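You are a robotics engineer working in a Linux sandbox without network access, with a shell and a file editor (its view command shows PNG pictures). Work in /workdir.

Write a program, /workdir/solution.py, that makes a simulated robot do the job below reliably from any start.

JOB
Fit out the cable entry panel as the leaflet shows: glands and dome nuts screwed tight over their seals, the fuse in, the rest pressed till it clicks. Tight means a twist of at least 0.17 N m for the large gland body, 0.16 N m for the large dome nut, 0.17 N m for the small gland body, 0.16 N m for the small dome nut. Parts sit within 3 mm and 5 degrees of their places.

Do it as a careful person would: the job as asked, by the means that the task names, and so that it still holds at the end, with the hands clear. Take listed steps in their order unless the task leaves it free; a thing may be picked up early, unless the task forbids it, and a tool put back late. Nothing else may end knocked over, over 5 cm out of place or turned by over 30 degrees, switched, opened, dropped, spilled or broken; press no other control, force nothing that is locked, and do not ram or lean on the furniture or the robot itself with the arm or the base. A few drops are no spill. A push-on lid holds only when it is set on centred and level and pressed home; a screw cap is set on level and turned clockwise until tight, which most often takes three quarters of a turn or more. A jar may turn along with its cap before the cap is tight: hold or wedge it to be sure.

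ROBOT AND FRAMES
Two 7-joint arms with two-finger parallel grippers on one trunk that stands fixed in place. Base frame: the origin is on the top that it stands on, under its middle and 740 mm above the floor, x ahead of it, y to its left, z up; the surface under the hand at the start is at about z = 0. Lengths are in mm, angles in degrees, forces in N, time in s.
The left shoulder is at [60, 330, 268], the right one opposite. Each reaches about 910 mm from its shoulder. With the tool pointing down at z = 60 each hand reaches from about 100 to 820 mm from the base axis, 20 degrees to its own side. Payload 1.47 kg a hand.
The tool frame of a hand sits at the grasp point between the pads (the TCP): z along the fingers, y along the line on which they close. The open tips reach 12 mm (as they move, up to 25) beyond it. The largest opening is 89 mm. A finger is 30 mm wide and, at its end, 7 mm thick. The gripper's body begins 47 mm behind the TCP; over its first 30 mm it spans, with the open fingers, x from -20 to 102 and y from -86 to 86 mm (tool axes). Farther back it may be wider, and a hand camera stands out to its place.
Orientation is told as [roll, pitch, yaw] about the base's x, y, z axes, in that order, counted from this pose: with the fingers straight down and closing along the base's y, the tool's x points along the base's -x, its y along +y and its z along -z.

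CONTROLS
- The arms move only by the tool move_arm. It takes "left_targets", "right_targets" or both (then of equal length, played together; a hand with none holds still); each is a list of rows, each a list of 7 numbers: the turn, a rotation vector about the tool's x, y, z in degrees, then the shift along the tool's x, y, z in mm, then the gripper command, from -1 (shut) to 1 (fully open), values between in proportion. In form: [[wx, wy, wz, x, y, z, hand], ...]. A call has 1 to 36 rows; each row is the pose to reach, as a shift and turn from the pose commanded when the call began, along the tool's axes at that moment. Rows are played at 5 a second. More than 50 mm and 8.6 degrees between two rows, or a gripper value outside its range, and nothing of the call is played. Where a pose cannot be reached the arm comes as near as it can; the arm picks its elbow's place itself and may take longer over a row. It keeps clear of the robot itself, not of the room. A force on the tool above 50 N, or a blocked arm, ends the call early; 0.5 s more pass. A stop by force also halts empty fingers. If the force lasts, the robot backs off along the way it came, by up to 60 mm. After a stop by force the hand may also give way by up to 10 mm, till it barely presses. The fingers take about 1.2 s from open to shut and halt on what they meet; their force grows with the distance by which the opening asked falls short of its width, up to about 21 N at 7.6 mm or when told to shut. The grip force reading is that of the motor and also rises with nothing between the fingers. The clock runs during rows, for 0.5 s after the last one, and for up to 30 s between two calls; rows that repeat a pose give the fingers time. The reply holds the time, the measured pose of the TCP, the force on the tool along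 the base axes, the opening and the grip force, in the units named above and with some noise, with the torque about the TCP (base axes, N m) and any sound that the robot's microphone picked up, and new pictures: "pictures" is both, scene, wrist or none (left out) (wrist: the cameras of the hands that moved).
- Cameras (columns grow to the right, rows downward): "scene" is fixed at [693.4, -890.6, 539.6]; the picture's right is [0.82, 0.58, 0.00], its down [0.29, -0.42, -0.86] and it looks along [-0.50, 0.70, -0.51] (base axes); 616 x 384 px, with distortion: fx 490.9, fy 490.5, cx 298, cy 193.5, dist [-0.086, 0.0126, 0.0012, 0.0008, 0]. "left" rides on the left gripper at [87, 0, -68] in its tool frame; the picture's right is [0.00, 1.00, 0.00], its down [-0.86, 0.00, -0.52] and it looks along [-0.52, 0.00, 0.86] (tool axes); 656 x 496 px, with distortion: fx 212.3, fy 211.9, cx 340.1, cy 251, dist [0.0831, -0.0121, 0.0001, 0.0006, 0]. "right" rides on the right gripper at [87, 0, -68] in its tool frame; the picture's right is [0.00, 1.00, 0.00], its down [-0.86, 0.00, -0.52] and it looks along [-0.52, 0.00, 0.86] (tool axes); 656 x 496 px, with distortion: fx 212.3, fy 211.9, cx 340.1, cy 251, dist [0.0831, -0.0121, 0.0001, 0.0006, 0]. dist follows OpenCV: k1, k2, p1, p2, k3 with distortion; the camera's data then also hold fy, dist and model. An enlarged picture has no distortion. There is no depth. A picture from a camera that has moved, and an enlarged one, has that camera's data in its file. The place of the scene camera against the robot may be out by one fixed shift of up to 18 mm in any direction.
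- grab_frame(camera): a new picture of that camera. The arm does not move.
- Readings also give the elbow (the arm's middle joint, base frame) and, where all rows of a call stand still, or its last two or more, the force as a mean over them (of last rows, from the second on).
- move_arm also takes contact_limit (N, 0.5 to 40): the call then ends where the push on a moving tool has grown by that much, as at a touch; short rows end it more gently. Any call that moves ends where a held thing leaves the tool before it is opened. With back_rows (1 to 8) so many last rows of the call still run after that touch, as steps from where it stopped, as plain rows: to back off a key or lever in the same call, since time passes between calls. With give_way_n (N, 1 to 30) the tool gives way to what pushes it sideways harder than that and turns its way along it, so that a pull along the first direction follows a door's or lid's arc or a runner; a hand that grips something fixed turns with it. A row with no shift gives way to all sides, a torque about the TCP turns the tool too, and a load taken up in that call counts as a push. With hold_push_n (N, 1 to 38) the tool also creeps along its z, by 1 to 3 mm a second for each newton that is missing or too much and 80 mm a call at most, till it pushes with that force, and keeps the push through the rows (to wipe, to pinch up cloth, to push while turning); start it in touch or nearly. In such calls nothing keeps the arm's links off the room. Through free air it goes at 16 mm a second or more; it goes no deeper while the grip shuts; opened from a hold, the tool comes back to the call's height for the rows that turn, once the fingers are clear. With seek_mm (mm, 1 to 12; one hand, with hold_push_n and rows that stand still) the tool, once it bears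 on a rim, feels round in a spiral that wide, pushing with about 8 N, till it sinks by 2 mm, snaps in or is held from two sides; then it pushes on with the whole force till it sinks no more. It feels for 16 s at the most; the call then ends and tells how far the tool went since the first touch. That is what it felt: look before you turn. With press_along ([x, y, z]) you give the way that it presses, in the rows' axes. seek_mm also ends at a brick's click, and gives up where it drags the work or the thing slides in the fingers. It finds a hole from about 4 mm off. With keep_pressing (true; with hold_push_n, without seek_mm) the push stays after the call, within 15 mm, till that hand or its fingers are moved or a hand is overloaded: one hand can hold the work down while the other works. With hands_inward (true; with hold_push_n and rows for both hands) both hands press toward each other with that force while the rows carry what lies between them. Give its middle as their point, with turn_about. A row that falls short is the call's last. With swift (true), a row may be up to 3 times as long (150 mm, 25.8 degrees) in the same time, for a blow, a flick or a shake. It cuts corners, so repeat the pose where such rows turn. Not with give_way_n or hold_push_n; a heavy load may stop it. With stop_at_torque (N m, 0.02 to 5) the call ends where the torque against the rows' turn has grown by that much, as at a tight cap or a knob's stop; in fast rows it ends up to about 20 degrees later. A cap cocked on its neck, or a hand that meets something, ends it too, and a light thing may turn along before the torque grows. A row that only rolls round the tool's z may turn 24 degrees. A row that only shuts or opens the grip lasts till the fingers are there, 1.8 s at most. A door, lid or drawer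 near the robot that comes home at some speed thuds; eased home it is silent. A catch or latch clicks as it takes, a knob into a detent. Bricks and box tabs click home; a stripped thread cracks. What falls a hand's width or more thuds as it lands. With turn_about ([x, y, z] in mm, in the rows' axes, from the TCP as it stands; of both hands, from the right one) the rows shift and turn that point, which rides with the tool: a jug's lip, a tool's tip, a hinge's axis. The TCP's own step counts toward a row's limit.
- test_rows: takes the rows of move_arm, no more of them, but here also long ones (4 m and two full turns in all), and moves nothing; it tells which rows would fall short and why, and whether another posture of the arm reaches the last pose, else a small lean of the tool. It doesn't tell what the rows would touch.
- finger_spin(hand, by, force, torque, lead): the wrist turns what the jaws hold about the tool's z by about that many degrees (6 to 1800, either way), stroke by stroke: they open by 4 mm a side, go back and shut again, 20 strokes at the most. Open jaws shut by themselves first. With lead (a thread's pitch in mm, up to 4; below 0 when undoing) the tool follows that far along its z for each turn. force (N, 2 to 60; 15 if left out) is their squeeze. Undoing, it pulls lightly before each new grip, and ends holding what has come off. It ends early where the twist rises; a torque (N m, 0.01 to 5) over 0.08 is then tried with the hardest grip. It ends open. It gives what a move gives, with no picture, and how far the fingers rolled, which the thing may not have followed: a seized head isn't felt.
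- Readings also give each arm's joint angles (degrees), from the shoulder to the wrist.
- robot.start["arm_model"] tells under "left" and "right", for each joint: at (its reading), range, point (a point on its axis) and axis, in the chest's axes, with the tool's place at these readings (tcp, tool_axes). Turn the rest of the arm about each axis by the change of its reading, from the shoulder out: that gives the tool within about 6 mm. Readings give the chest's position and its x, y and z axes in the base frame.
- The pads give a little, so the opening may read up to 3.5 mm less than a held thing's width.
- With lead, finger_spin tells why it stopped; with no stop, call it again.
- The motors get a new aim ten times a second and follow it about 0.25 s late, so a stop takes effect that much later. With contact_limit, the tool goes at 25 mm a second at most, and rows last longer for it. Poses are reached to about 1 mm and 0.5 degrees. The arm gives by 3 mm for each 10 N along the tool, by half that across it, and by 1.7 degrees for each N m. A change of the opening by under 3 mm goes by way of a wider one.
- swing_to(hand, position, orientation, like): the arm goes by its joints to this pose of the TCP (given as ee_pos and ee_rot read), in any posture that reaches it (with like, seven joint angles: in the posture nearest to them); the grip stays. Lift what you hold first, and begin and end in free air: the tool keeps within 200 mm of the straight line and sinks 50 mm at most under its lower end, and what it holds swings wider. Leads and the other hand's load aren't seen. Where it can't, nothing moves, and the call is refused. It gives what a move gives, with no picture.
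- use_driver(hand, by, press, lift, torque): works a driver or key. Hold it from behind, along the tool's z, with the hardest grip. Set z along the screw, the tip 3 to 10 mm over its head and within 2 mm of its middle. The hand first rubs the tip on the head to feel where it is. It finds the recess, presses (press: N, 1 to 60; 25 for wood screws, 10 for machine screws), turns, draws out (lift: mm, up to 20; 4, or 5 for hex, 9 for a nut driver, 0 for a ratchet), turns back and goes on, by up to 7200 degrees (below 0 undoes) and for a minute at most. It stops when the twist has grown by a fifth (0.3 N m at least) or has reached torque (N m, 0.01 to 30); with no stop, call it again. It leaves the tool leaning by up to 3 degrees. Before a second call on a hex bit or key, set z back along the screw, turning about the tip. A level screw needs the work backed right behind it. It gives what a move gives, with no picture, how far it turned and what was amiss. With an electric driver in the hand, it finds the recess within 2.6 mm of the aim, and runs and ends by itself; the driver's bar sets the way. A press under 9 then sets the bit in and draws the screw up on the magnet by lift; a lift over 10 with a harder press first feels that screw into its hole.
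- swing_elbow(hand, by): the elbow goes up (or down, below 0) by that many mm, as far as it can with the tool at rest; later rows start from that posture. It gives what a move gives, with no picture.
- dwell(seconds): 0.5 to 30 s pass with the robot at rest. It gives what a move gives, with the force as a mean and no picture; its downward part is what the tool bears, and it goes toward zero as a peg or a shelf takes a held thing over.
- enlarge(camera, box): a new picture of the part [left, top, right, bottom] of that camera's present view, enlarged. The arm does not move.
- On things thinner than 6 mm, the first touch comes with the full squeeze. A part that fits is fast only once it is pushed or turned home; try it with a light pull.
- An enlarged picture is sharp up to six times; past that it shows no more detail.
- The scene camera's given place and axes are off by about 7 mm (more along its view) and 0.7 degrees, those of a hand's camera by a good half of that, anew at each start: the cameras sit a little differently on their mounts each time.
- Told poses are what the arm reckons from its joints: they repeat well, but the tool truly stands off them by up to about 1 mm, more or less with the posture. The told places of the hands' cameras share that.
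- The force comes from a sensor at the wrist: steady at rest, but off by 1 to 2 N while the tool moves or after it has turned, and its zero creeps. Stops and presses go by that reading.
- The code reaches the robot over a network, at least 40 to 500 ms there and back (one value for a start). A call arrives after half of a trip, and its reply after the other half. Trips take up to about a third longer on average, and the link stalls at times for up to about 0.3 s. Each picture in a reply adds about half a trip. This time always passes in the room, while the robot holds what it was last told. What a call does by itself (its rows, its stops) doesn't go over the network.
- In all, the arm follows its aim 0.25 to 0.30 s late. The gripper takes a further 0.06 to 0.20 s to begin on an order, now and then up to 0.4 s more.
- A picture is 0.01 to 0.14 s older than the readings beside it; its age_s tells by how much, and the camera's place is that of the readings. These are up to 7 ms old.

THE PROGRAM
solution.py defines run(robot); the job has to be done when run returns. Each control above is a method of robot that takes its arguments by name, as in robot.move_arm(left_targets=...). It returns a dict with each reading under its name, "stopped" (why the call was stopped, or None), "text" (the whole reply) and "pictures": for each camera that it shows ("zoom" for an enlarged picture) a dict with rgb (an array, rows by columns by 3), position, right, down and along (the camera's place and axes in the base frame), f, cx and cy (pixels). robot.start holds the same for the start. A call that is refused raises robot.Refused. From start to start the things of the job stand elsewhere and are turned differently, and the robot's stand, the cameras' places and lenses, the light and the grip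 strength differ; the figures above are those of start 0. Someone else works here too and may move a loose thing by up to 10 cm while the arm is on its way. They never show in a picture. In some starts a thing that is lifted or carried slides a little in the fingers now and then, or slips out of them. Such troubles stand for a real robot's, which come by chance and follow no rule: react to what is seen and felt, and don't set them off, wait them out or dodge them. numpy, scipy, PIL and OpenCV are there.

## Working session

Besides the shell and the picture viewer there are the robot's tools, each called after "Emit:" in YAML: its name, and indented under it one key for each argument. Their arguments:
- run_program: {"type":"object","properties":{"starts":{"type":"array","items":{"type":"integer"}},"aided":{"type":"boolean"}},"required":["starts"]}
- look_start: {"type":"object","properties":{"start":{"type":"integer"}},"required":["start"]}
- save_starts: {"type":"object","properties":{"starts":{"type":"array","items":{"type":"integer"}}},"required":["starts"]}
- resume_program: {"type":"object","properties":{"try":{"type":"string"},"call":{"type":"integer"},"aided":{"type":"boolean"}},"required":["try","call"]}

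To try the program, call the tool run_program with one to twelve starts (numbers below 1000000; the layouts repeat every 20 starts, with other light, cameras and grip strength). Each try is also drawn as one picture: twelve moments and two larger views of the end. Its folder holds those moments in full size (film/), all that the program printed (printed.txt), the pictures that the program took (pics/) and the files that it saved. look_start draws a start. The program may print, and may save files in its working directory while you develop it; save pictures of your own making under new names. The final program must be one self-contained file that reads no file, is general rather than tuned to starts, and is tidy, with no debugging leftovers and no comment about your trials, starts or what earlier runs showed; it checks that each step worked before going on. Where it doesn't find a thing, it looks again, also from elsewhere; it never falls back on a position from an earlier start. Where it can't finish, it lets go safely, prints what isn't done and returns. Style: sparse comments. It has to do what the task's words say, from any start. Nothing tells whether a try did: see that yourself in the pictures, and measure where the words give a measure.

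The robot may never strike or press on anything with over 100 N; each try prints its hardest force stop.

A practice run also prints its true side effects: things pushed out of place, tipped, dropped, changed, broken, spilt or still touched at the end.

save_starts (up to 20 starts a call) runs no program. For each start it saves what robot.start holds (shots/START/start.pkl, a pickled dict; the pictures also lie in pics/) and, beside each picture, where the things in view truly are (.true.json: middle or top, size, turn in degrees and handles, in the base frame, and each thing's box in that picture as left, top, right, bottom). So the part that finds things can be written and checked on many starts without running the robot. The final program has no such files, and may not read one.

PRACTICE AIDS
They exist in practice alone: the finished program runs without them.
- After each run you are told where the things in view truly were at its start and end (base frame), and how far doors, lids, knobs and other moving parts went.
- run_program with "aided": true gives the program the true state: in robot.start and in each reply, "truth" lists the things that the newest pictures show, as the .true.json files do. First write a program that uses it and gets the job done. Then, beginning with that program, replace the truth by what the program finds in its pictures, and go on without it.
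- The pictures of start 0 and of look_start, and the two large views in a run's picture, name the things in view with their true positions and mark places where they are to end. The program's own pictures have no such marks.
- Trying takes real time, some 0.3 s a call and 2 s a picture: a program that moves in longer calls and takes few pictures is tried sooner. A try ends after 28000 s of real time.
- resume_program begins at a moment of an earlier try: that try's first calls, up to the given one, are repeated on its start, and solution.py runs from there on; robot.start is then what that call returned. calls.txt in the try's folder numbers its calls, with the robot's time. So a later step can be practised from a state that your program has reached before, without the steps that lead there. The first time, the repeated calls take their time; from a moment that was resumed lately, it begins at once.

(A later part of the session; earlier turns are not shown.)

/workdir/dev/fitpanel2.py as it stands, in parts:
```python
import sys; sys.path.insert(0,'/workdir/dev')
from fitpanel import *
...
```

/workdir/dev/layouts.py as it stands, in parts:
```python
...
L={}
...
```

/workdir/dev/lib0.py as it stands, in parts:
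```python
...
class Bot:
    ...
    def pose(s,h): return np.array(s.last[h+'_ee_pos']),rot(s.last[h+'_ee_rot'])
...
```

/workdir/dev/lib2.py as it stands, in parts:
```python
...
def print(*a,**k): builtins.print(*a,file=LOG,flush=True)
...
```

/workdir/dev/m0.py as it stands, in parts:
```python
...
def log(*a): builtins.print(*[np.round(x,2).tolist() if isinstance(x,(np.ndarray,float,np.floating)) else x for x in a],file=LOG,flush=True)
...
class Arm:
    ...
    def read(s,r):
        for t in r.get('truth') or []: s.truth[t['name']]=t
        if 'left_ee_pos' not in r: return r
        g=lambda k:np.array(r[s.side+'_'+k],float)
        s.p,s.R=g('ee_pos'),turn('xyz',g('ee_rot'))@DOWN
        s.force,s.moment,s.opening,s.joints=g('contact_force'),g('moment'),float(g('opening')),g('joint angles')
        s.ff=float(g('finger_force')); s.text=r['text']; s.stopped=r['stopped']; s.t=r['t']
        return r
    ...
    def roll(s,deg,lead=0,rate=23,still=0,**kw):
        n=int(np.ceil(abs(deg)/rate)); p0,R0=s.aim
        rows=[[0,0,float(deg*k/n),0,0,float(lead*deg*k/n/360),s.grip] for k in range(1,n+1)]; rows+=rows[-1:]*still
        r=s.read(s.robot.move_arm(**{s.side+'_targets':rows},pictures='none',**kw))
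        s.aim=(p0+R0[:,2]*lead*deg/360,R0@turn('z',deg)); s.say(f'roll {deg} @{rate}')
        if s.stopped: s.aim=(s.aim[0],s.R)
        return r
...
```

View /workdir/v/a.png

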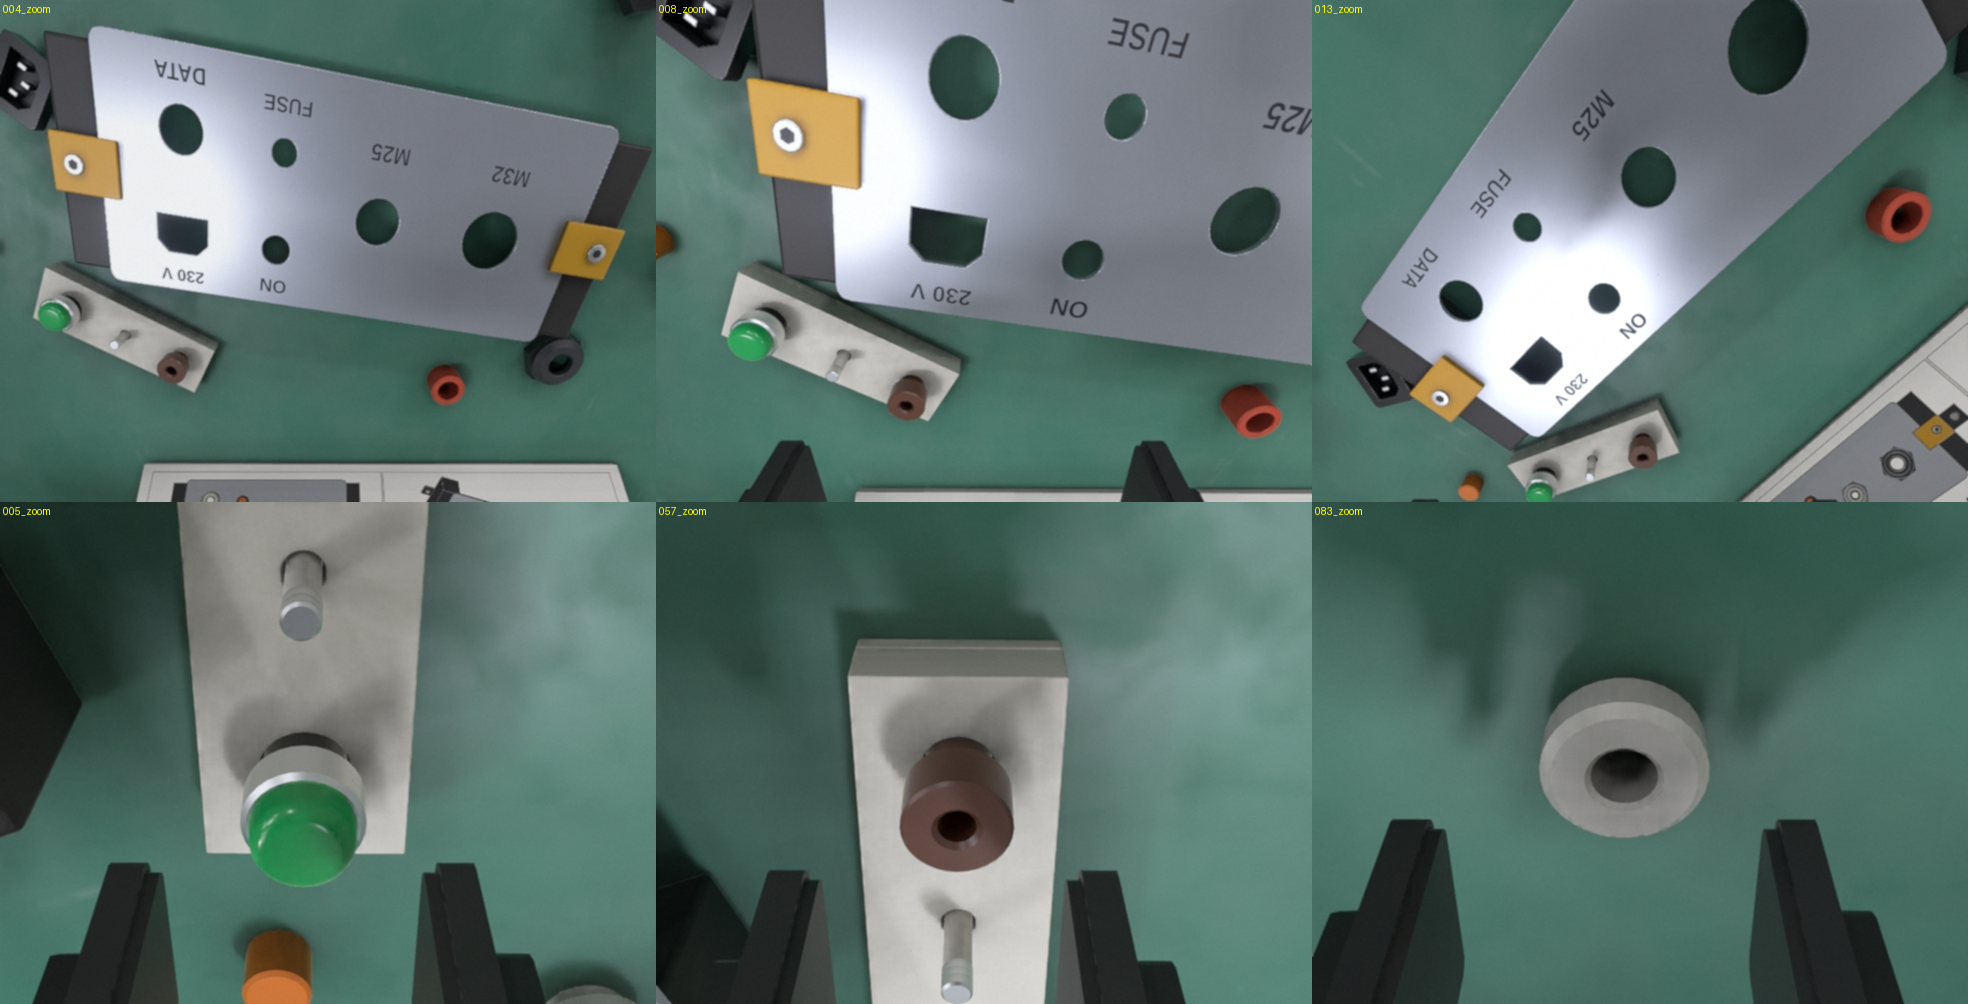

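```bash
cd /workdir; cat > dev/col.py <<'E'
import pickle,glob,numpy as np,cv2
from PIL import Image
ims=[];
for s in list(range(22))+[30,50,70]:
    st=pickle.load(open(f'/workdir/shots/{s}/start.pkl','rb'))
    h='left' if st['pictures']['scene']['position'][1]>0 else 'right'
    rgb=st['pictures'][h]['rgb'][:330]; L=np.log(cv2.GaussianBlur(rgb.astype(np.float32),(0,0),.8)+6)
    a=L[...,1]-L[...,0]; b=L[...,1]-L[...,2]; m=(a>.2)&(b>0)
    med=np.median(L[m],0); print(s,h,np.round(np.exp(med)-6),np.round([med[1]-med[0],med[1]-med[2]],2),np.round(np.percentile(a[m],[5,95]),2))
    g=np.clip(a/(med[1]-med[0])*170+40,0,255).astype(np.uint8)
    if s<20: ims.append(cv2.resize(np.hstack([rgb,np.dstack([g]*3)]),None,fx=.5,fy=.5,interpolation=cv2.INTER_AREA))
ims.append(ims[0]*0)
Image.fromarray(np.vstack([np.hstack(ims[i:i+3]) for i in range(0,21,3)])).save('/workdir/v/a.png')
E
python3 dev/col.py
```

```text
0 right [ 70. 110.  90.] [0.43 0.19] [0.25 0.5 ]
1 left [ 64. 103.  86.] [0.44 0.17] [0.24 0.49]
2 right [ 99. 154. 130.] [0.42 0.16] [0.26 0.5 ]
3 right [ 91. 147. 125.] [0.45 0.15] [0.29 0.52]
4 right [ 84. 130. 112.] [0.42 0.14] [0.27 0.48]
5 left [62. 97. 84.] [0.43 0.14] [0.23 0.52]
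6 right [ 99. 148. 123.] [0.39 0.18] [0.27 0.45]
7 left [ 69. 111.  92.] [0.45 0.17] [0.24 0.51]
8 right [ 98. 141. 114.] [0.35 0.2 ] [0.23 0.42]
9 right [ 74. 116.  98.] [0.42 0.15] [0.28 0.49]
10 left [ 73. 115. 102.] [0.42 0.11] [0.25 0.49]
11 right [ 84. 132. 112.] [0.42 0.16] [0.26 0.49]
12 right [ 90. 136. 111.] [0.4  0.19] [0.26 0.46]
13 right [ 84. 126. 105.] [0.38 0.18] [0.24 0.48]
14 left [ 72. 116. 100.] [0.44 0.14] [0.27 0.5 ]
15 left [ 86. 138. 119.] [0.44 0.13] [0.27 0.5 ]
16 left [ 95. 143. 124.] [0.39 0.14] [0.24 0.45]
17 left [ 71. 107.  88.] [0.38 0.18] [0.23 0.44]
18 right [ 93. 149. 129.] [0.44 0.13] [0.31 0.5 ]
19 right [ 76. 117.  96.] [0.41 0.19] [0.27 0.47]
20 right [ 69. 109.  93.] [0.42 0.15] [0.26 0.52]
21 left [ 67. 108.  89.] [0.44 0.18] [0.24 0.5 ]
30 left [ 68. 106.  89.] [0.41 0.17] [0.25 0.48]
50 left [104. 151. 119.] [0.36 0.23] [0.23 0.43]
70 left [ 88. 140. 125.] [0.44 0.11] [0.26 0.48]
```

View /workdir/v/a.png

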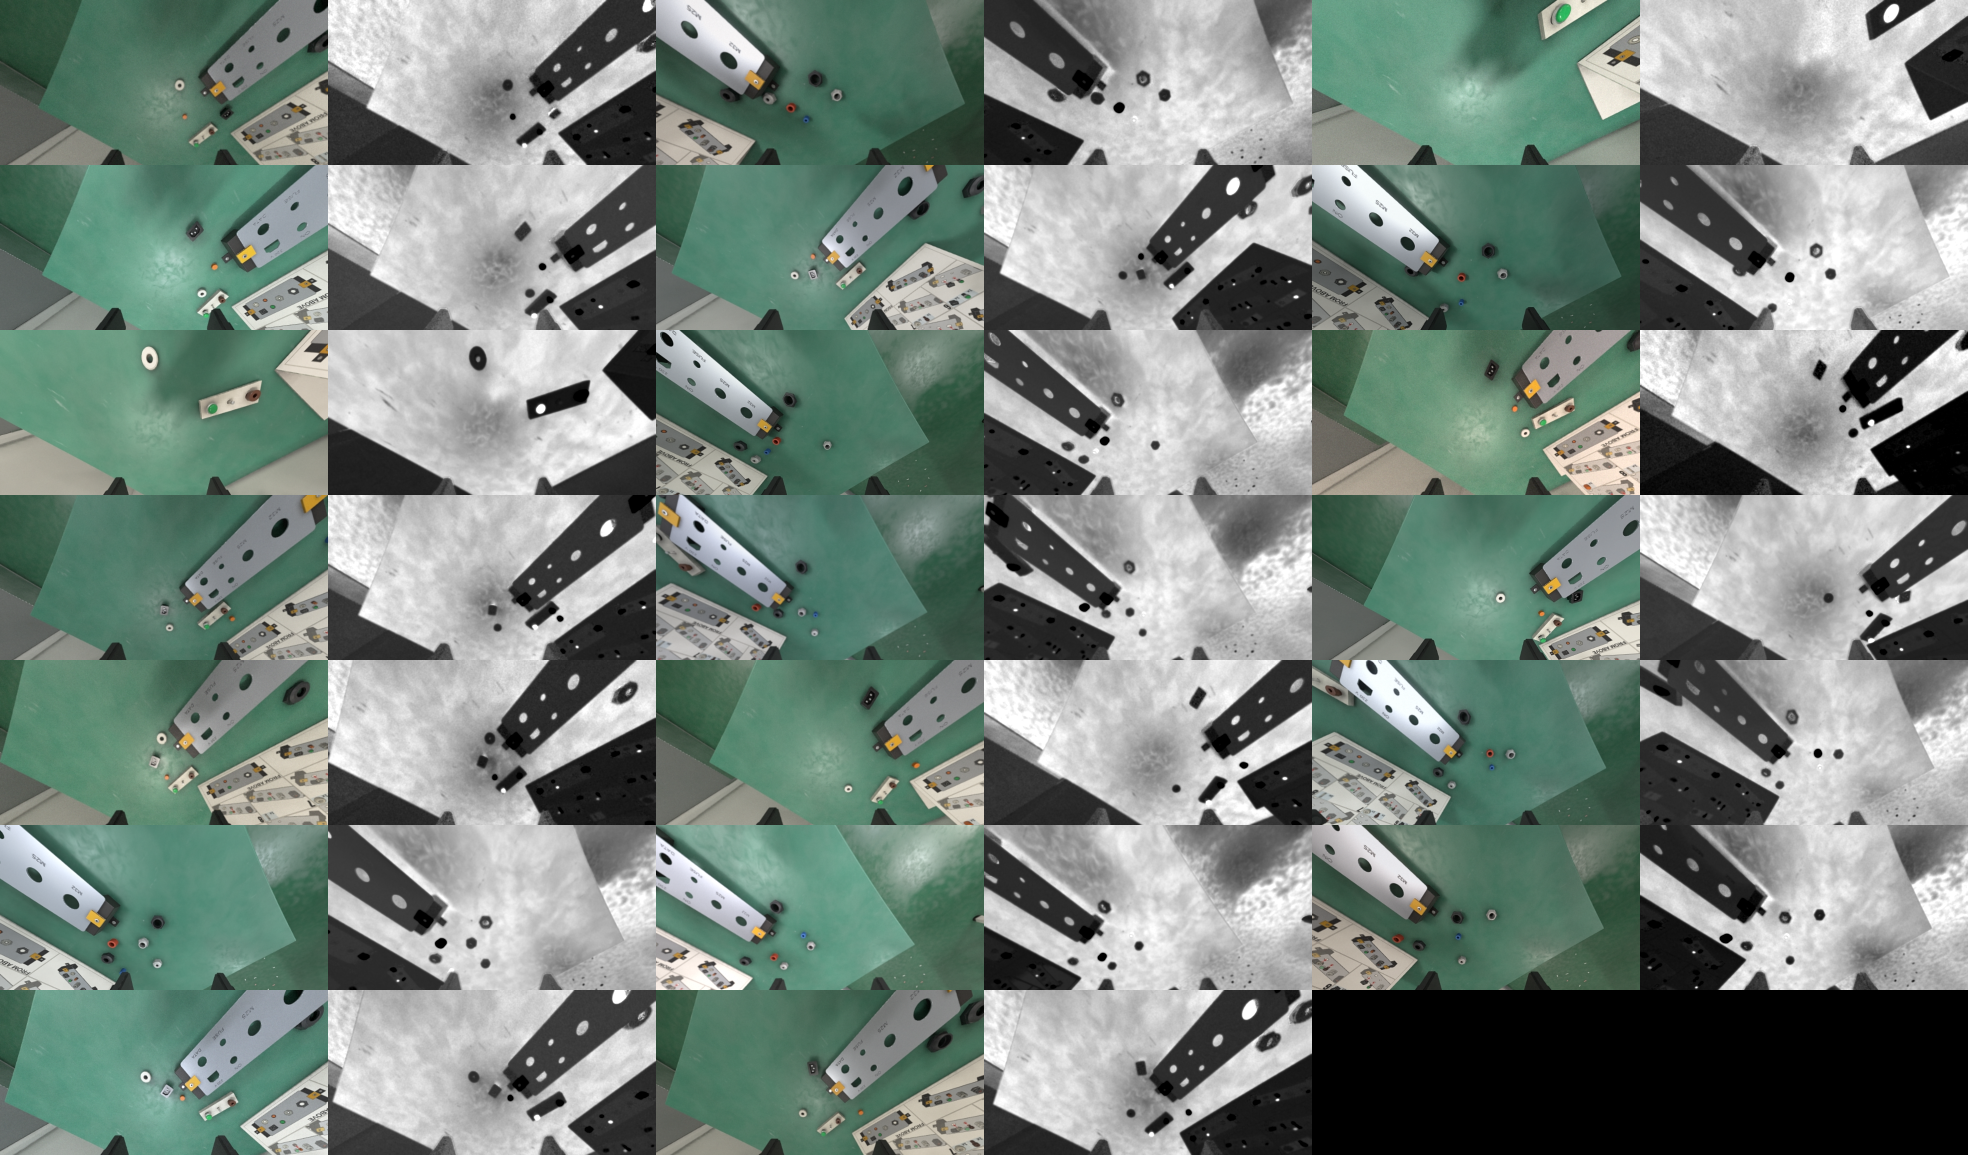

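```bash
cd /workdir; cat > src/a_base.py <<'E'
"""Fits out the cable entry panel: two glands, indicator, inlet, fuse holder, grommet, fuse and cap."""
import itertools
from collections import namedtuple

import cv2
import numpy as np
from scipy import ndimage
from scipy.spatial.transform import Rotation

UP = np.array([0.0, 0.0, 1.0])
DOWN = np.diag([-1.0, 1.0, -1.0])


class Trouble(Exception):
    pass


# ---------------------------------------------------------------- geometry

def wrap(angle, period=360.0):
    return (angle + period / 2) % period - period / 2


def turn(axes, angles):
    return Rotation.from_euler(axes, angles, degrees=True).as_matrix()


def spin(vector):
    return Rotation.from_rotvec(vector, degrees=True).as_matrix()


def spin_of(matrix):
    return Rotation.from_matrix(matrix).as_rotvec(degrees=True)


def unit(vectors):
    return vectors / (np.linalg.norm(vectors, axis=-1, keepdims=True) + 1e-12)


def bearing(vector):
    return np.degrees(np.arctan2(vector[1], vector[0]))


class Pose(namedtuple("Pose", "p R")):
    def __call__(self, points):
        return np.asarray(points, float) @ self.R.T + self.p

    def __matmul__(self, other):
        return Pose(self(other.p), self.R @ other.R)

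    def inverse(self):
        return Pose(-self.R.T @ self.p, self.R.T)

    def shifted(self, step):
        return Pose(self.p + step, self.R)

    def toward(self, other, share):
        return Pose(self.p + share * (other.p - self.p), self.R @ spin(share * spin_of(self.R.T @ other.R)))

    @property
    def yaw(self):
        return bearing(self.R[:, 1]) - 90

    @property
    def tilt(self):
        return np.degrees(np.arccos(np.clip(self.R[2, 2], -1, 1)))


def level(point, yaw=0.0):
    return Pose(np.array(point, float), turn("z", yaw))


def hanging(point, yaw):
    return Pose(np.array(point, float), turn("z", yaw) @ DOWN)


def polygon(radius, corners=40):
    angles = np.arange(corners) * 2 * np.pi / corners
    return radius * np.c_[np.cos(angles), np.sin(angles)]


def rectangle(x, y):
    return np.array([[x, y], [-x, y], [-x, -y], [x, -y]], float)


def keyed(x, y, chamfer):
    return np.array([[x, y - chamfer], [x - chamfer, y], [chamfer - x, y], [-x, y - chamfer], [-x, -y], [x, -y]])


def at_height(outline, z):
    return np.c_[outline, np.full(len(outline), float(z))]


def along(starts, ends, spacing):
    """Evenly spaced points on line segments, with each one's direction and segment."""
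    counts = np.maximum(1, np.round(np.linalg.norm(ends - starts, axis=1) / spacing)).astype(int)
    index = np.repeat(np.arange(len(starts)), counts)
    share = (np.arange(len(index)) - (np.cumsum(counts) - counts)[index] + 0.5) / counts[index]
    return starts[index] + share[:, None] * (ends - starts)[index], unit(ends - starts)[index], index


def around(ring, spacing):
    return along(ring, np.roll(ring, -1, axis=0), spacing)[:2]


def grid(*axes):
    return np.stack(np.meshgrid(*axes, indexing="ij"), -1).reshape(-1, len(axes))
E
cat > src/b_view.py <<'E'


# ---------------------------------------------------------------- pictures

class View:
    """A picture with its camera. The mount error is a shift, a turn and a change of focal length."""

    def __init__(self, picture, mount=np.zeros(7), table=None):
        self.rgb = cv2.GaussianBlur(np.asarray(picture["rgb"], np.float32), (0, 0), 0.7)
        axes = np.array([picture[key] for key in ("right", "down", "along")], float).T
        self.told = Pose(np.array(picture["position"], float), axes)
        self.told_focal = np.array([picture["f"], picture.get("fy", picture["f"])], float)
        self.centre = np.array([picture["cx"], picture["cy"]], float)
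        self.dist = np.array(picture.get("dist", np.zeros(5)), float)
        self.size = np.array(self.rgb.shape[1::-1])
        self.table = self.table_colour() if table is None else table
        self.remount(mount)

    def remount(self, mount):
        self.pose = self.told @ Pose(mount[:3], spin(mount[3:6]))
        self.focal = self.told_focal * (1 + mount[6] / 100)

    def table_colour(self):
        pixels = self.rgb[::4, ::4].reshape(-1, 3)
        green = (pixels[:, 1] > 1.25 * pixels[:, 0]) & (pixels[:, 1] > pixels[:, 2]) & (pixels[:, 1] > 50)
        return np.median(pixels[green], axis=0) if green.sum() > 50 else np.array([80.0, 125.0, 105.0])

    def project(self, points):
        local = (points - self.pose.p) @ self.pose.R
        depth = np.where(local[..., 2] > 0.4 * np.hypot(local[..., 0], local[..., 1]), local[..., 2], np.nan)
        x, y = local[..., 0] / depth, local[..., 1] / depth
        k1, k2, p1, p2, k3 = self.dist
        r2 = x * x + y * y
        k = 1 + r2 * (k1 + r2 * (k2 + r2 * k3))
        bent = [x * k + 2 * p1 * x * y + p2 * (r2 + 2 * x * x), y * k + p1 * (r2 + 2 * y * y) + 2 * p2 * x * y]
        return np.stack(bent, -1) * self.focal + self.centre

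    def cast(self, pixels, z):
        k = np.array([[self.focal[0], 0, self.centre[0]], [0, self.focal[1], self.centre[1]], [0, 0, 1]])
        flat = cv2.undistortPoints(np.asarray(pixels, float).reshape(-1, 1, 2), k, self.dist)[:, 0]
        rays = np.c_[flat, np.ones(len(flat))] @ self.pose.R.T
        return self.pose.p + rays * ((z - self.pose.p[2]) / np.minimum(rays[:, 2], -1e-3))[:, None]

    def pixel_size(self, point):
        return (point - self.pose.p) @ self.pose.R[:, 2] / self.focal[0]

    def sample(self, image, pixels):
        """Values of a float image at pixels; NaN outside the picture."""
        flat = np.nan_to_num(pixels.reshape(-1, 2), nan=-9.0).astype(np.float32)
        table = np.pad(flat, ((0, 1024 - len(flat) % 1024), (0, 0))).reshape(-1, 1024, 2)
        values = cv2.remap(image, table, None, cv2.INTER_LINEAR, borderValue=(np.nan,) * 4)
        return values.reshape(-1, *image.shape[2:])[:len(flat)].reshape(pixels.shape[:-1] + image.shape[2:])

    def at(self, image, points):
        return self.sample(image, self.project(points))

    @property
    def tones(self):
        """Lightness, redness and blueness against the table top; 0 is neutral in the last two."""
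        logs = np.log(self.rgb + 6) - np.log(self.table + 6).astype(np.float32)
        return np.dstack([logs.mean(2), logs[..., 0] - logs[..., 1] - 0.42, logs[..., 2] - logs[..., 1] - 0.16])

    @property
    def matter(self):
        """From 0 where the green table shows to 1 where something else does."""
        light, red, blue = np.moveaxis(self.tones, 2, 0)
        green = -red / 0.42 * np.exp(np.clip(light, 0, 0.4))
        return np.clip(np.max([(0.75 - green) / 0.5, (blue - 0.05) / 0.2, (-0.9 - light) / 0.4], axis=0), 0, 1)

    def edges(self, points, tangents, reach):
        """Looks across model edges, up to reach mm either way: where they show, their normals and contrast."""
        pixels = self.project(points)
        normals = unit(self.project(points + 0.1 * tangents) - pixels) @ [[0, -1], [1, 0]]
        span = max(2.5, reach / np.median(self.pixel_size(points)))
        steps = np.arange(-np.ceil(span) - 1, np.ceil(span) + 1.1, 0.5)
        profile = self.sample(self.rgb, pixels[:, None] + steps[:, None] * normals[:, None])
        slope = np.nan_to_num(np.linalg.norm(profile[:, 2:] - profile[:, :-2], axis=2))
        peaks = (slope[:, 1:-1] >= slope[:, :-2]) & (slope[:, 1:-1] > slope[:, 2:])
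        steps = steps[2:-2]
        best = np.argmax(peaks * np.sqrt(slope[:, 1:-1]) * np.exp(-(steps / span) ** 2), axis=1)
        rows = np.arange(len(points))
        before, peak, after = (slope[rows, best + k] for k in range(3))
        offset = steps[best] + 0.25 * (after - before) / np.maximum(2 * peak - before - after, 1e-3)
        contrast = peak * peaks[rows, best] / np.sqrt(profile[rows, best + 2].mean(1) + 10)
        seen = np.isfinite(profile).all(axis=(1, 2))
        return pixels + offset[:, None] * normals, normals, np.where(seen, contrast, np.nan)


def align(views, model, guess, spread, reaches):
    """Fits parameters so that a model's edges fall on those in the views.

    model(x, view) gives the visible edge points and tangents in the model's own frame and a function
    that turns parameters and such points into pixels. Returns the parameters and the share of edges found.
    """
    x, spread = np.array(guess, float), np.array(spread, float)
    free = np.flatnonzero(spread)
    support = 0.0
    for reach in reaches:
        matches = []
        for view in views:
            points, tangents, place = model(x, view)
            if len(points) > 5:
                world = place(x, points)
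                found, normals, contrast = view.edges(world, place(x, points + tangents) - world, reach)
                seen = np.isfinite(contrast)
                matches.append((view, place, points[seen], found[seen], normals[seen], contrast[seen],
                                view.pixel_size(world[seen])))
        if sum(len(match[2]) for match in matches) < 10:
            return x, 0.0

        def gaps(x):
            return np.concatenate([((view.project(place(x, points)) - found) * normals).sum(1) * scale
                                   for view, place, points, found, normals, _, scale in matches])

        trust = np.clip(np.concatenate([match[5] for match in matches]) - 0.2, 0, 1)
        noise = np.maximum(0.25 * reach, 0.5 * np.concatenate([match[6] for match in matches]))
        gap = gaps(x)
        slopes = np.stack([(gaps(x + 0.01 * np.eye(len(x))[k]) - gap) / 0.01 for k in free], 1)
        gap, slopes = np.nan_to_num(gap, nan=99.0), np.nan_to_num(slopes)
        step = np.zeros(len(free))
        for _ in range(6):
            # Neighbouring edge points share their errors, hence the 0.1.
            weights = 0.1 * trust / (1 + ((gap + slopes @ step) / noise / 1.5) ** 2) ** 2 / noise ** 2
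            stiffness = slopes.T @ (weights[:, None] * slopes) + np.diag(spread[free] ** -2.0)
            step = np.linalg.solve(stiffness, (guess - x)[free] / spread[free] ** 2 - slopes.T @ (weights * gap))
        x[free] += step
        support = np.mean(np.clip(2 * trust, 0, 1) / (1 + ((gap + slopes @ step) / noise / 2) ** 4))
    return x, support
E
cat > src/c_panel.py <<'E'


# ---------------------------------------------------------------- panel and leaflet

PANEL_TOP = 45.0
HOLES = {
    "M32": ((-85, 4), polygon(15.6)),
    "M25": ((-18, 4), polygon(12.3)),
    "ON": ((38, 28), polygon(8.0)),
    "230 V": ((92, 28), keyed(14.05, 9.95, 6.0)),
    "FUSE": ((38, -22), polygon(6.6)),
    "DATA": ((92, -24), polygon(10.95)),
}
BOARD = np.array([[210, 0, 0], [210, 135, 265], [-210, 135, 265], [-210, 0, 0]], float)


def panel_rims(holes, spacing=1.5):
    """Edge points of the panel's top face, with the metal on their right."""
    rims = [around(at_height(HOLES[name][1] + HOLES[name][0], 0), spacing) for name in holes]
    starts, ends = np.array([[[-120, 60, 0], [120, -60, 0]], [[120, 60, 0], [-120, -60, 0]]], float)
    rims.append(along(starts, ends, 3 * spacing)[:2])
    return [np.vstack(column) for column in zip(*rims)]


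def spread_out(points, poses):
    """Points of a model under each of many poses (x, y, yaw)."""
    flat = (points[:, 0] + 1j * points[:, 1]) * np.exp(1j * np.radians(poses[:, 2:])) + poses[:, :1] + 1j * poses[:, 1:2]
    return np.stack([flat.real, flat.imag, np.broadcast_to(points[:, 2], flat.shape)], -1)


def panel_scores(views, poses):
    inner, outer = [], []
    for centre, outline in HOLES.values():
        radius = np.linalg.norm(outline, axis=1)
        inner.append(centre + polygon(0.45 * radius.min(), 6))
        outer.append(centre + polygon(radius.max() + 5, 6))
    for side in (-1, 1):
        inner.append(np.c_[np.linspace(-100, 100, 6), np.full(6, 66 * side)])
        outer.append(np.c_[np.linspace(-100, 100, 6), np.full(6, 54 * side)])
    points = spread_out(at_height(np.vstack(inner + outer), PANEL_TOP), poses)
    scores = []
    for view in views:
        red = view.at(np.log(view.rgb[..., 0] + 6), points).reshape(len(poses), 2, -1, 6)
        step = red[:, 1].min(2) - red[:, 0].mean(2)
        scores.append(np.nan_to_num(np.clip(step / 0.4, -0.5, 1)).mean(1))
    return np.max(scores, axis=0)


def find_panel(views):
    """Tries the hole pattern in every direction from each yellow patch that may be a clamp."""
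    best, best_score = None, 0.55
    yaws = np.arange(-180, 180, 2.0)
    heading = np.c_[np.cos(np.radians(yaws)), np.sin(np.radians(yaws))]
    for view in views:
        light, red, blue = np.moveaxis(view.tones, 2, 0)
        yellow = (blue < -0.4) & (red > 0.05) & (red < 0.55) & (light > -0.6)
        _, _, stats, centres = cv2.connectedComponentsWithStats(yellow.astype(np.uint8))
        for area, centre in zip(stats[1:, 4], centres[1:]):
            clamp = view.cast(centre, PANEL_TOP + 4)[0]
            if not 150 < area * view.pixel_size(clamp) ** 2 < 3000 or np.linalg.norm(clamp) > 1000:
                continue
            poses = np.vstack([np.c_[clamp[:2] + 142 * end * heading, yaws] for end in (-1, 1)])
            nudges = grid([-4, -2, 0, 2, 4], [-4, -2, 0, 2, 4], [-1, 0, 1])
            poses = (poses[np.argsort(-panel_scores([view], poses))[:3], None] + nudges).reshape(-1, 3)
            scores = panel_scores([view], poses)
            if scores.max() > best_score:
                best, best_score = poses[scores.argmax()], scores.max()
    trace("panel", best, best_score)
    return None if best is None else level([*best[:2], PANEL_TOP], best[2])


def hides_wall(points, tangents, pose, view):
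    """Rim points behind which the sheet's own thickness does not show."""
    return (np.cross(UP, tangents) * unit(pose.inverse()(view.pose.p) - points)).sum(1) < 0.12


def calibrate(views, panel):
    """The hand camera's mount error and the panel's pose, from views taken all round."""
    points, tangents = panel_rims(HOLES)

    def pose_of(x):
        return level([x[7], x[8], PANEL_TOP], x[9])

    def model(x, view):
        def place(x, points):
            view.remount(x[:7])
            return pose_of(x)(points)
        keep = hides_wall(points, tangents, pose_of(x), view)
        return points[keep], tangents[keep], place

    guess = np.r_[np.zeros(7), panel.p[:2], panel.yaw]
    x, support = align(views, model, guess, [5, 5, 5, 0.7, 0.7, 0.7, 0.3, 10, 10, 3], (9, 7, 5, 3, 2, 1, 0.6, 0.6))
    trace("calibration", x, support)
    return x[:7], pose_of(x), support


def find_leaflet(views, panel):
    """The pose of the leaflet's lower edge: a white sheet leaning away from the panel."""
    u = np.linspace(-190, 190, 9)
    v = np.linspace(0.08, 0.5, 4)[:, None]
    inner = np.vstack([np.c_[u, np.full(9, 5), np.full(9, 10)]] +
                      [v * BOARD[1] * [0, 1, 1] + [side * 198, 0, 0] for side in (-1, 1)])
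    outer = np.vstack([np.c_[u, np.full(9, -12), np.zeros(9)]] +
                      [v * BOARD[1] * [0, 1, 1] + [side * 224, 0, 0] for side in (-1, 1)])
    papers = [view.matter * np.clip(view.tones[..., 0] / 0.2 + 0.5, 0, 1) for view in views]

    def best_of(poses, blur):
        points = spread_out(np.vstack([inner, outer]), poses)
        total = 0
        for view, paper in zip(views, papers):
            seen = view.at(cv2.GaussianBlur(paper, (0, 0), blur), points)
            total = total + np.nan_to_num(seen[:, :len(inner)] - seen[:, len(inner):]).mean(1)
        return poses[np.argsort(-total)[:5]], total.max() / len(views)

    places = grid(np.arange(-300, 301, 25), np.arange(80, 400, 12), np.arange(-42, 43, 6))
    poses, _ = best_of(np.c_[panel(at_height(places[:, :2], 0))[:, :2], places[:, 2] + panel.yaw], 3)
    nudges = grid(np.arange(-15, 16, 5), np.arange(-15, 16, 5), np.arange(-4, 5, 2))
    poses, score = best_of((poses[:, None] + nudges).reshape(-1, 3), 2)
    if score < 0.15:
        return None
    points, tangents = along(BOARD[[3, 0, 2]], BOARD[[0, 1, 3]], 8)[:2]
    x, support = align(views, lambda x, view: (points, tangents, lambda x, p: level([x[0], x[1], 0], x[2])(p)),
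                       poses[0], [8, 8, 2], (10, 6, 4))
    trace("leaflet", x, score, support)
    return level([x[0], x[1], 0], x[2])
E
cat > dev/vis.py <<'E'
import sys,glob,pickle,json,time,os
import numpy as np
from PIL import Image
sys.path.insert(0,'/workdir/dev')
def fmt(x):
    if isinstance(x,(np.ndarray,np.floating,float)): return str(np.round(x,2).tolist()).replace(', ',',')
    if isinstance(x,(list,tuple)): return '['+','.join(fmt(v) for v in x)+']'
    return str(x)
QUIET=[False]
def trace(*a):
    if not QUIET[0]: print(*map(fmt,a))
def keep(*a,**k): pass
for f in sorted(glob.glob('/workdir/src/[a-y]_*.py')): exec(compile(open(f).read(),f,'exec'))
def load(f):
    d=json.load(open(f.replace('.png','.json'))); d['rgb']=np.array(Image.open(f).convert('RGB')); return d
def canvas(v): return np.ascontiguousarray(np.clip(v.rgb,0,255).astype(np.uint8))
def dots(im,uv,c=(255,0,255),r=0):
    for u in uv:
        if np.isfinite(u).all() and abs(u).max()<5000: cv2.circle(im,(int(round(u[0])),int(round(u[1]))),r,c,-1)
def sheet(ims,cols,scale=1,out='/workdir/v/a.png'):
    h=max(i.shape[0] for i in ims); w=max(i.shape[1] for i in ims)
    ims=[np.pad(i,((0,h-i.shape[0]),(0,w-i.shape[1]),(0,0))) for i in ims]; ims+=[ims[0]*0]*(-len(ims)%cols)
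    big=np.vstack([np.hstack(ims[i:i+cols]) for i in range(0,len(ims),cols)])
    if scale!=1: big=cv2.resize(big,None,fx=scale,fy=scale,interpolation=cv2.INTER_AREA if scale<1 else cv2.INTER_CUBIC)
    Image.fromarray(big).save(out)
def label(im,t,y=14): cv2.putText(im,t,(3,y),0,.5,(255,255,0),1,cv2.LINE_AA); return im
E
cat > dev/t1.py <<'E'
from vis import *
from layouts import L
for s in list(range(22))+[30,50,70]:
    st=pickle.load(open(f'/workdir/shots/{s}/start.pkl','rb')); QUIET[0]=True; out=[]
    for c in('left','right','scene'):
        p=find_panel([View(st['pictures'][c])]); out.append(None if p is None else np.round([*p.p[:2],wrap(p.yaw)]))
    p=[o for o in out if o is not None]; l=L[s%20]['leaflet']
    print(s,*map(fmt,out),p and fmt(level([*p[0][:2],0],p[0][2]).inverse()(l['centre'])),p and l['yaw']-p[0][2])
QUIET[0]=False; ims=[]
for s in (6,14):
    d=pickle.load(open(f'/workdir/runs/013_start{s}/data.pkl','rb')); V=[View(c) for c in d['views']]
    t=time.time(); p=find_panel(V); print(time.time()-t); m,p,_=calibrate(V,p); print(time.time()-t); lf=find_leaflet(V,p); print(time.time()-t,lf([0,96.5,0]),d['truth']['leaflet']['centre'],d['truth']['leaflet']['yaw'])
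    for v in V[:3]:
        im=canvas(v); dots(im,v.project(p(panel_rims(HOLES)[0]))); dots(im,v.project(lf(around(BOARD,4)[0]))); ims.append(im)
sheet(ims,3)
V=[View(v[2]) for v in pickle.load(open('/workdir/runs/004_start10/views.pkl','rb'))]
p=find_panel(V); calibrate(V,p); calibrate(V[::2],p); calibrate(V[1::2],p)
E
cd dev; python3 t1.py
```

```text
0 [289.0,-203.0,-45.0] [282.0,-203.0,-43.0] [296.0,-185.0,-46.0] [-16.97,298.4,133.0] 3.0
1 None [291.0,201.0,-134.0] [281.0,141.0,-135.0] [-25.18,339.9,133.0] 4.0
2 [323.0,-173.0,-46.0] None [336.0,-176.0,-45.0] [-58.12,331.38,133.0] -1.0
3 [282.0,-206.0,-43.0] None [275.0,-195.0,-44.0] [52.61,270.56,133.0] 1.0
4 None [281.0,-136.0,-45.0] [278.0,-137.0,-43.0] [98.99,339.41,133.0] 12.0
5 None None [278.0,185.0,-135.0] [-72.12,309.71,133.0] -9.0
6 None None [266.0,-172.0,-44.0] [-60.08,285.35,133.0] 12.0
7 [296.0,212.0,-133.0] None [289.0,214.0,-133.0] [-30.02,335.71,133.0] -3.0
8 None None [283.0,-217.0,-44.0] [10.44,354.84,133.0] -5.0
9 [311.0,-165.0,-45.0] [322.0,-169.0,-46.0] [312.0,-152.0,-45.0] [4.95,347.19,133.0] 9.0
10 [291.0,130.0,-134.0] None [294.0,149.0,-135.0] [-79.66,298.42,133.0] 8.0
11 [321.0,-170.0,-45.0] [322.0,-175.0,-43.0] [322.0,-136.0,-45.0] [91.92,346.48,133.0] -6.0
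12 [290.0,-134.0,-45.0] [294.0,-135.0,-46.0] [300.0,-140.0,-44.0] [31.11,301.23,133.0] -11.0
13 None [285.0,-199.0,-47.0] [290.0,-215.0,-43.0] [-57.1,298.0,133.0] 1.0
14 [300.0,198.0,-135.0] None [284.0,215.0,-137.0] [-70.0,294.86,133.0] 6.0
15 None None None [] []
16 [298.0,204.0,-133.0] [280.0,208.0,-137.0] [280.0,217.0,-137.0] [5.95,352.85,133.0] -6.0
17 None [290.0,202.0,-133.0] [286.0,186.0,-133.0] [-8.44,305.24,133.0] -4.0
18 None [321.0,-169.0,-45.0] [322.0,-146.0,-45.0] [-100.41,332.34,133.0] 11.0
19 [285.0,-128.0,-47.0] [288.0,-130.0,-46.0] [297.0,-123.0,-45.0] [26.72,308.71,133.0] -1.0
20 None [292.0,-208.0,-46.0] [327.0,-225.0,-45.0] [-27.86,299.37,133.0] 4.0
21 [287.0,207.0,-135.0] None [259.0,184.0,-134.0] [-29.7,346.48,133.0] 5.0
30 [294.0,129.0,-136.0] [292.0,131.0,-135.0] [290.0,126.0,-138.0] [-88.56,292.66,133.0] 10.0
50 None [300.0,131.0,-135.0] [301.0,123.0,-135.0] [-77.78,291.33,133.0] 9.0
70 None None [256.0,88.0,-135.0] [-139.3,292.04,133.0] 9.0
panel [290.52,-199.06,-45.0] 1.0
0.14496803283691406
calibration [0.6,0.1,-3.74,-0.3,0.43,0.11,-0.05,289.09,-201.99,-44.93] 0.8
0.19901037216186523
leaflet [367.68,-5.99,-31.74] 0.7200000286102295 0.65
0.45583605766296387 [418.4481058   76.07105578   0.        ] [421.0, 75.0, 133.0] -32.0
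panel [283.26,209.93,-136.0] 1.0
0.12470555305480957
calibration [3.15,-2.44,-0.29,0.35,0.39,-0.36,0.02,291.76,203.41,-134.89] 0.79
0.17787790298461914
leaflet [483.37,99.86,-128.8] 0.7900000214576721 0.7
0.3856377601623535 [558.57362352  39.39173473   0.        ] [558.0, 39.0, 133.0] -129.0
panel [292.78,123.96,-137.0] 1.0
calibration [3.81,-4.86,-4.44,-0.15,0.06,-0.12,-0.05,292.05,133.81,-134.98] 0.85
calibration [4.58,-5.39,-4.74,-0.26,-0.19,-0.03,0.07,292.03,133.99,-135.15] 0.88
calibration [-1.26,-1.0,-2.38,0.21,0.68,-1.01,0.02,295.2,130.03,-133.85] 0.42
```

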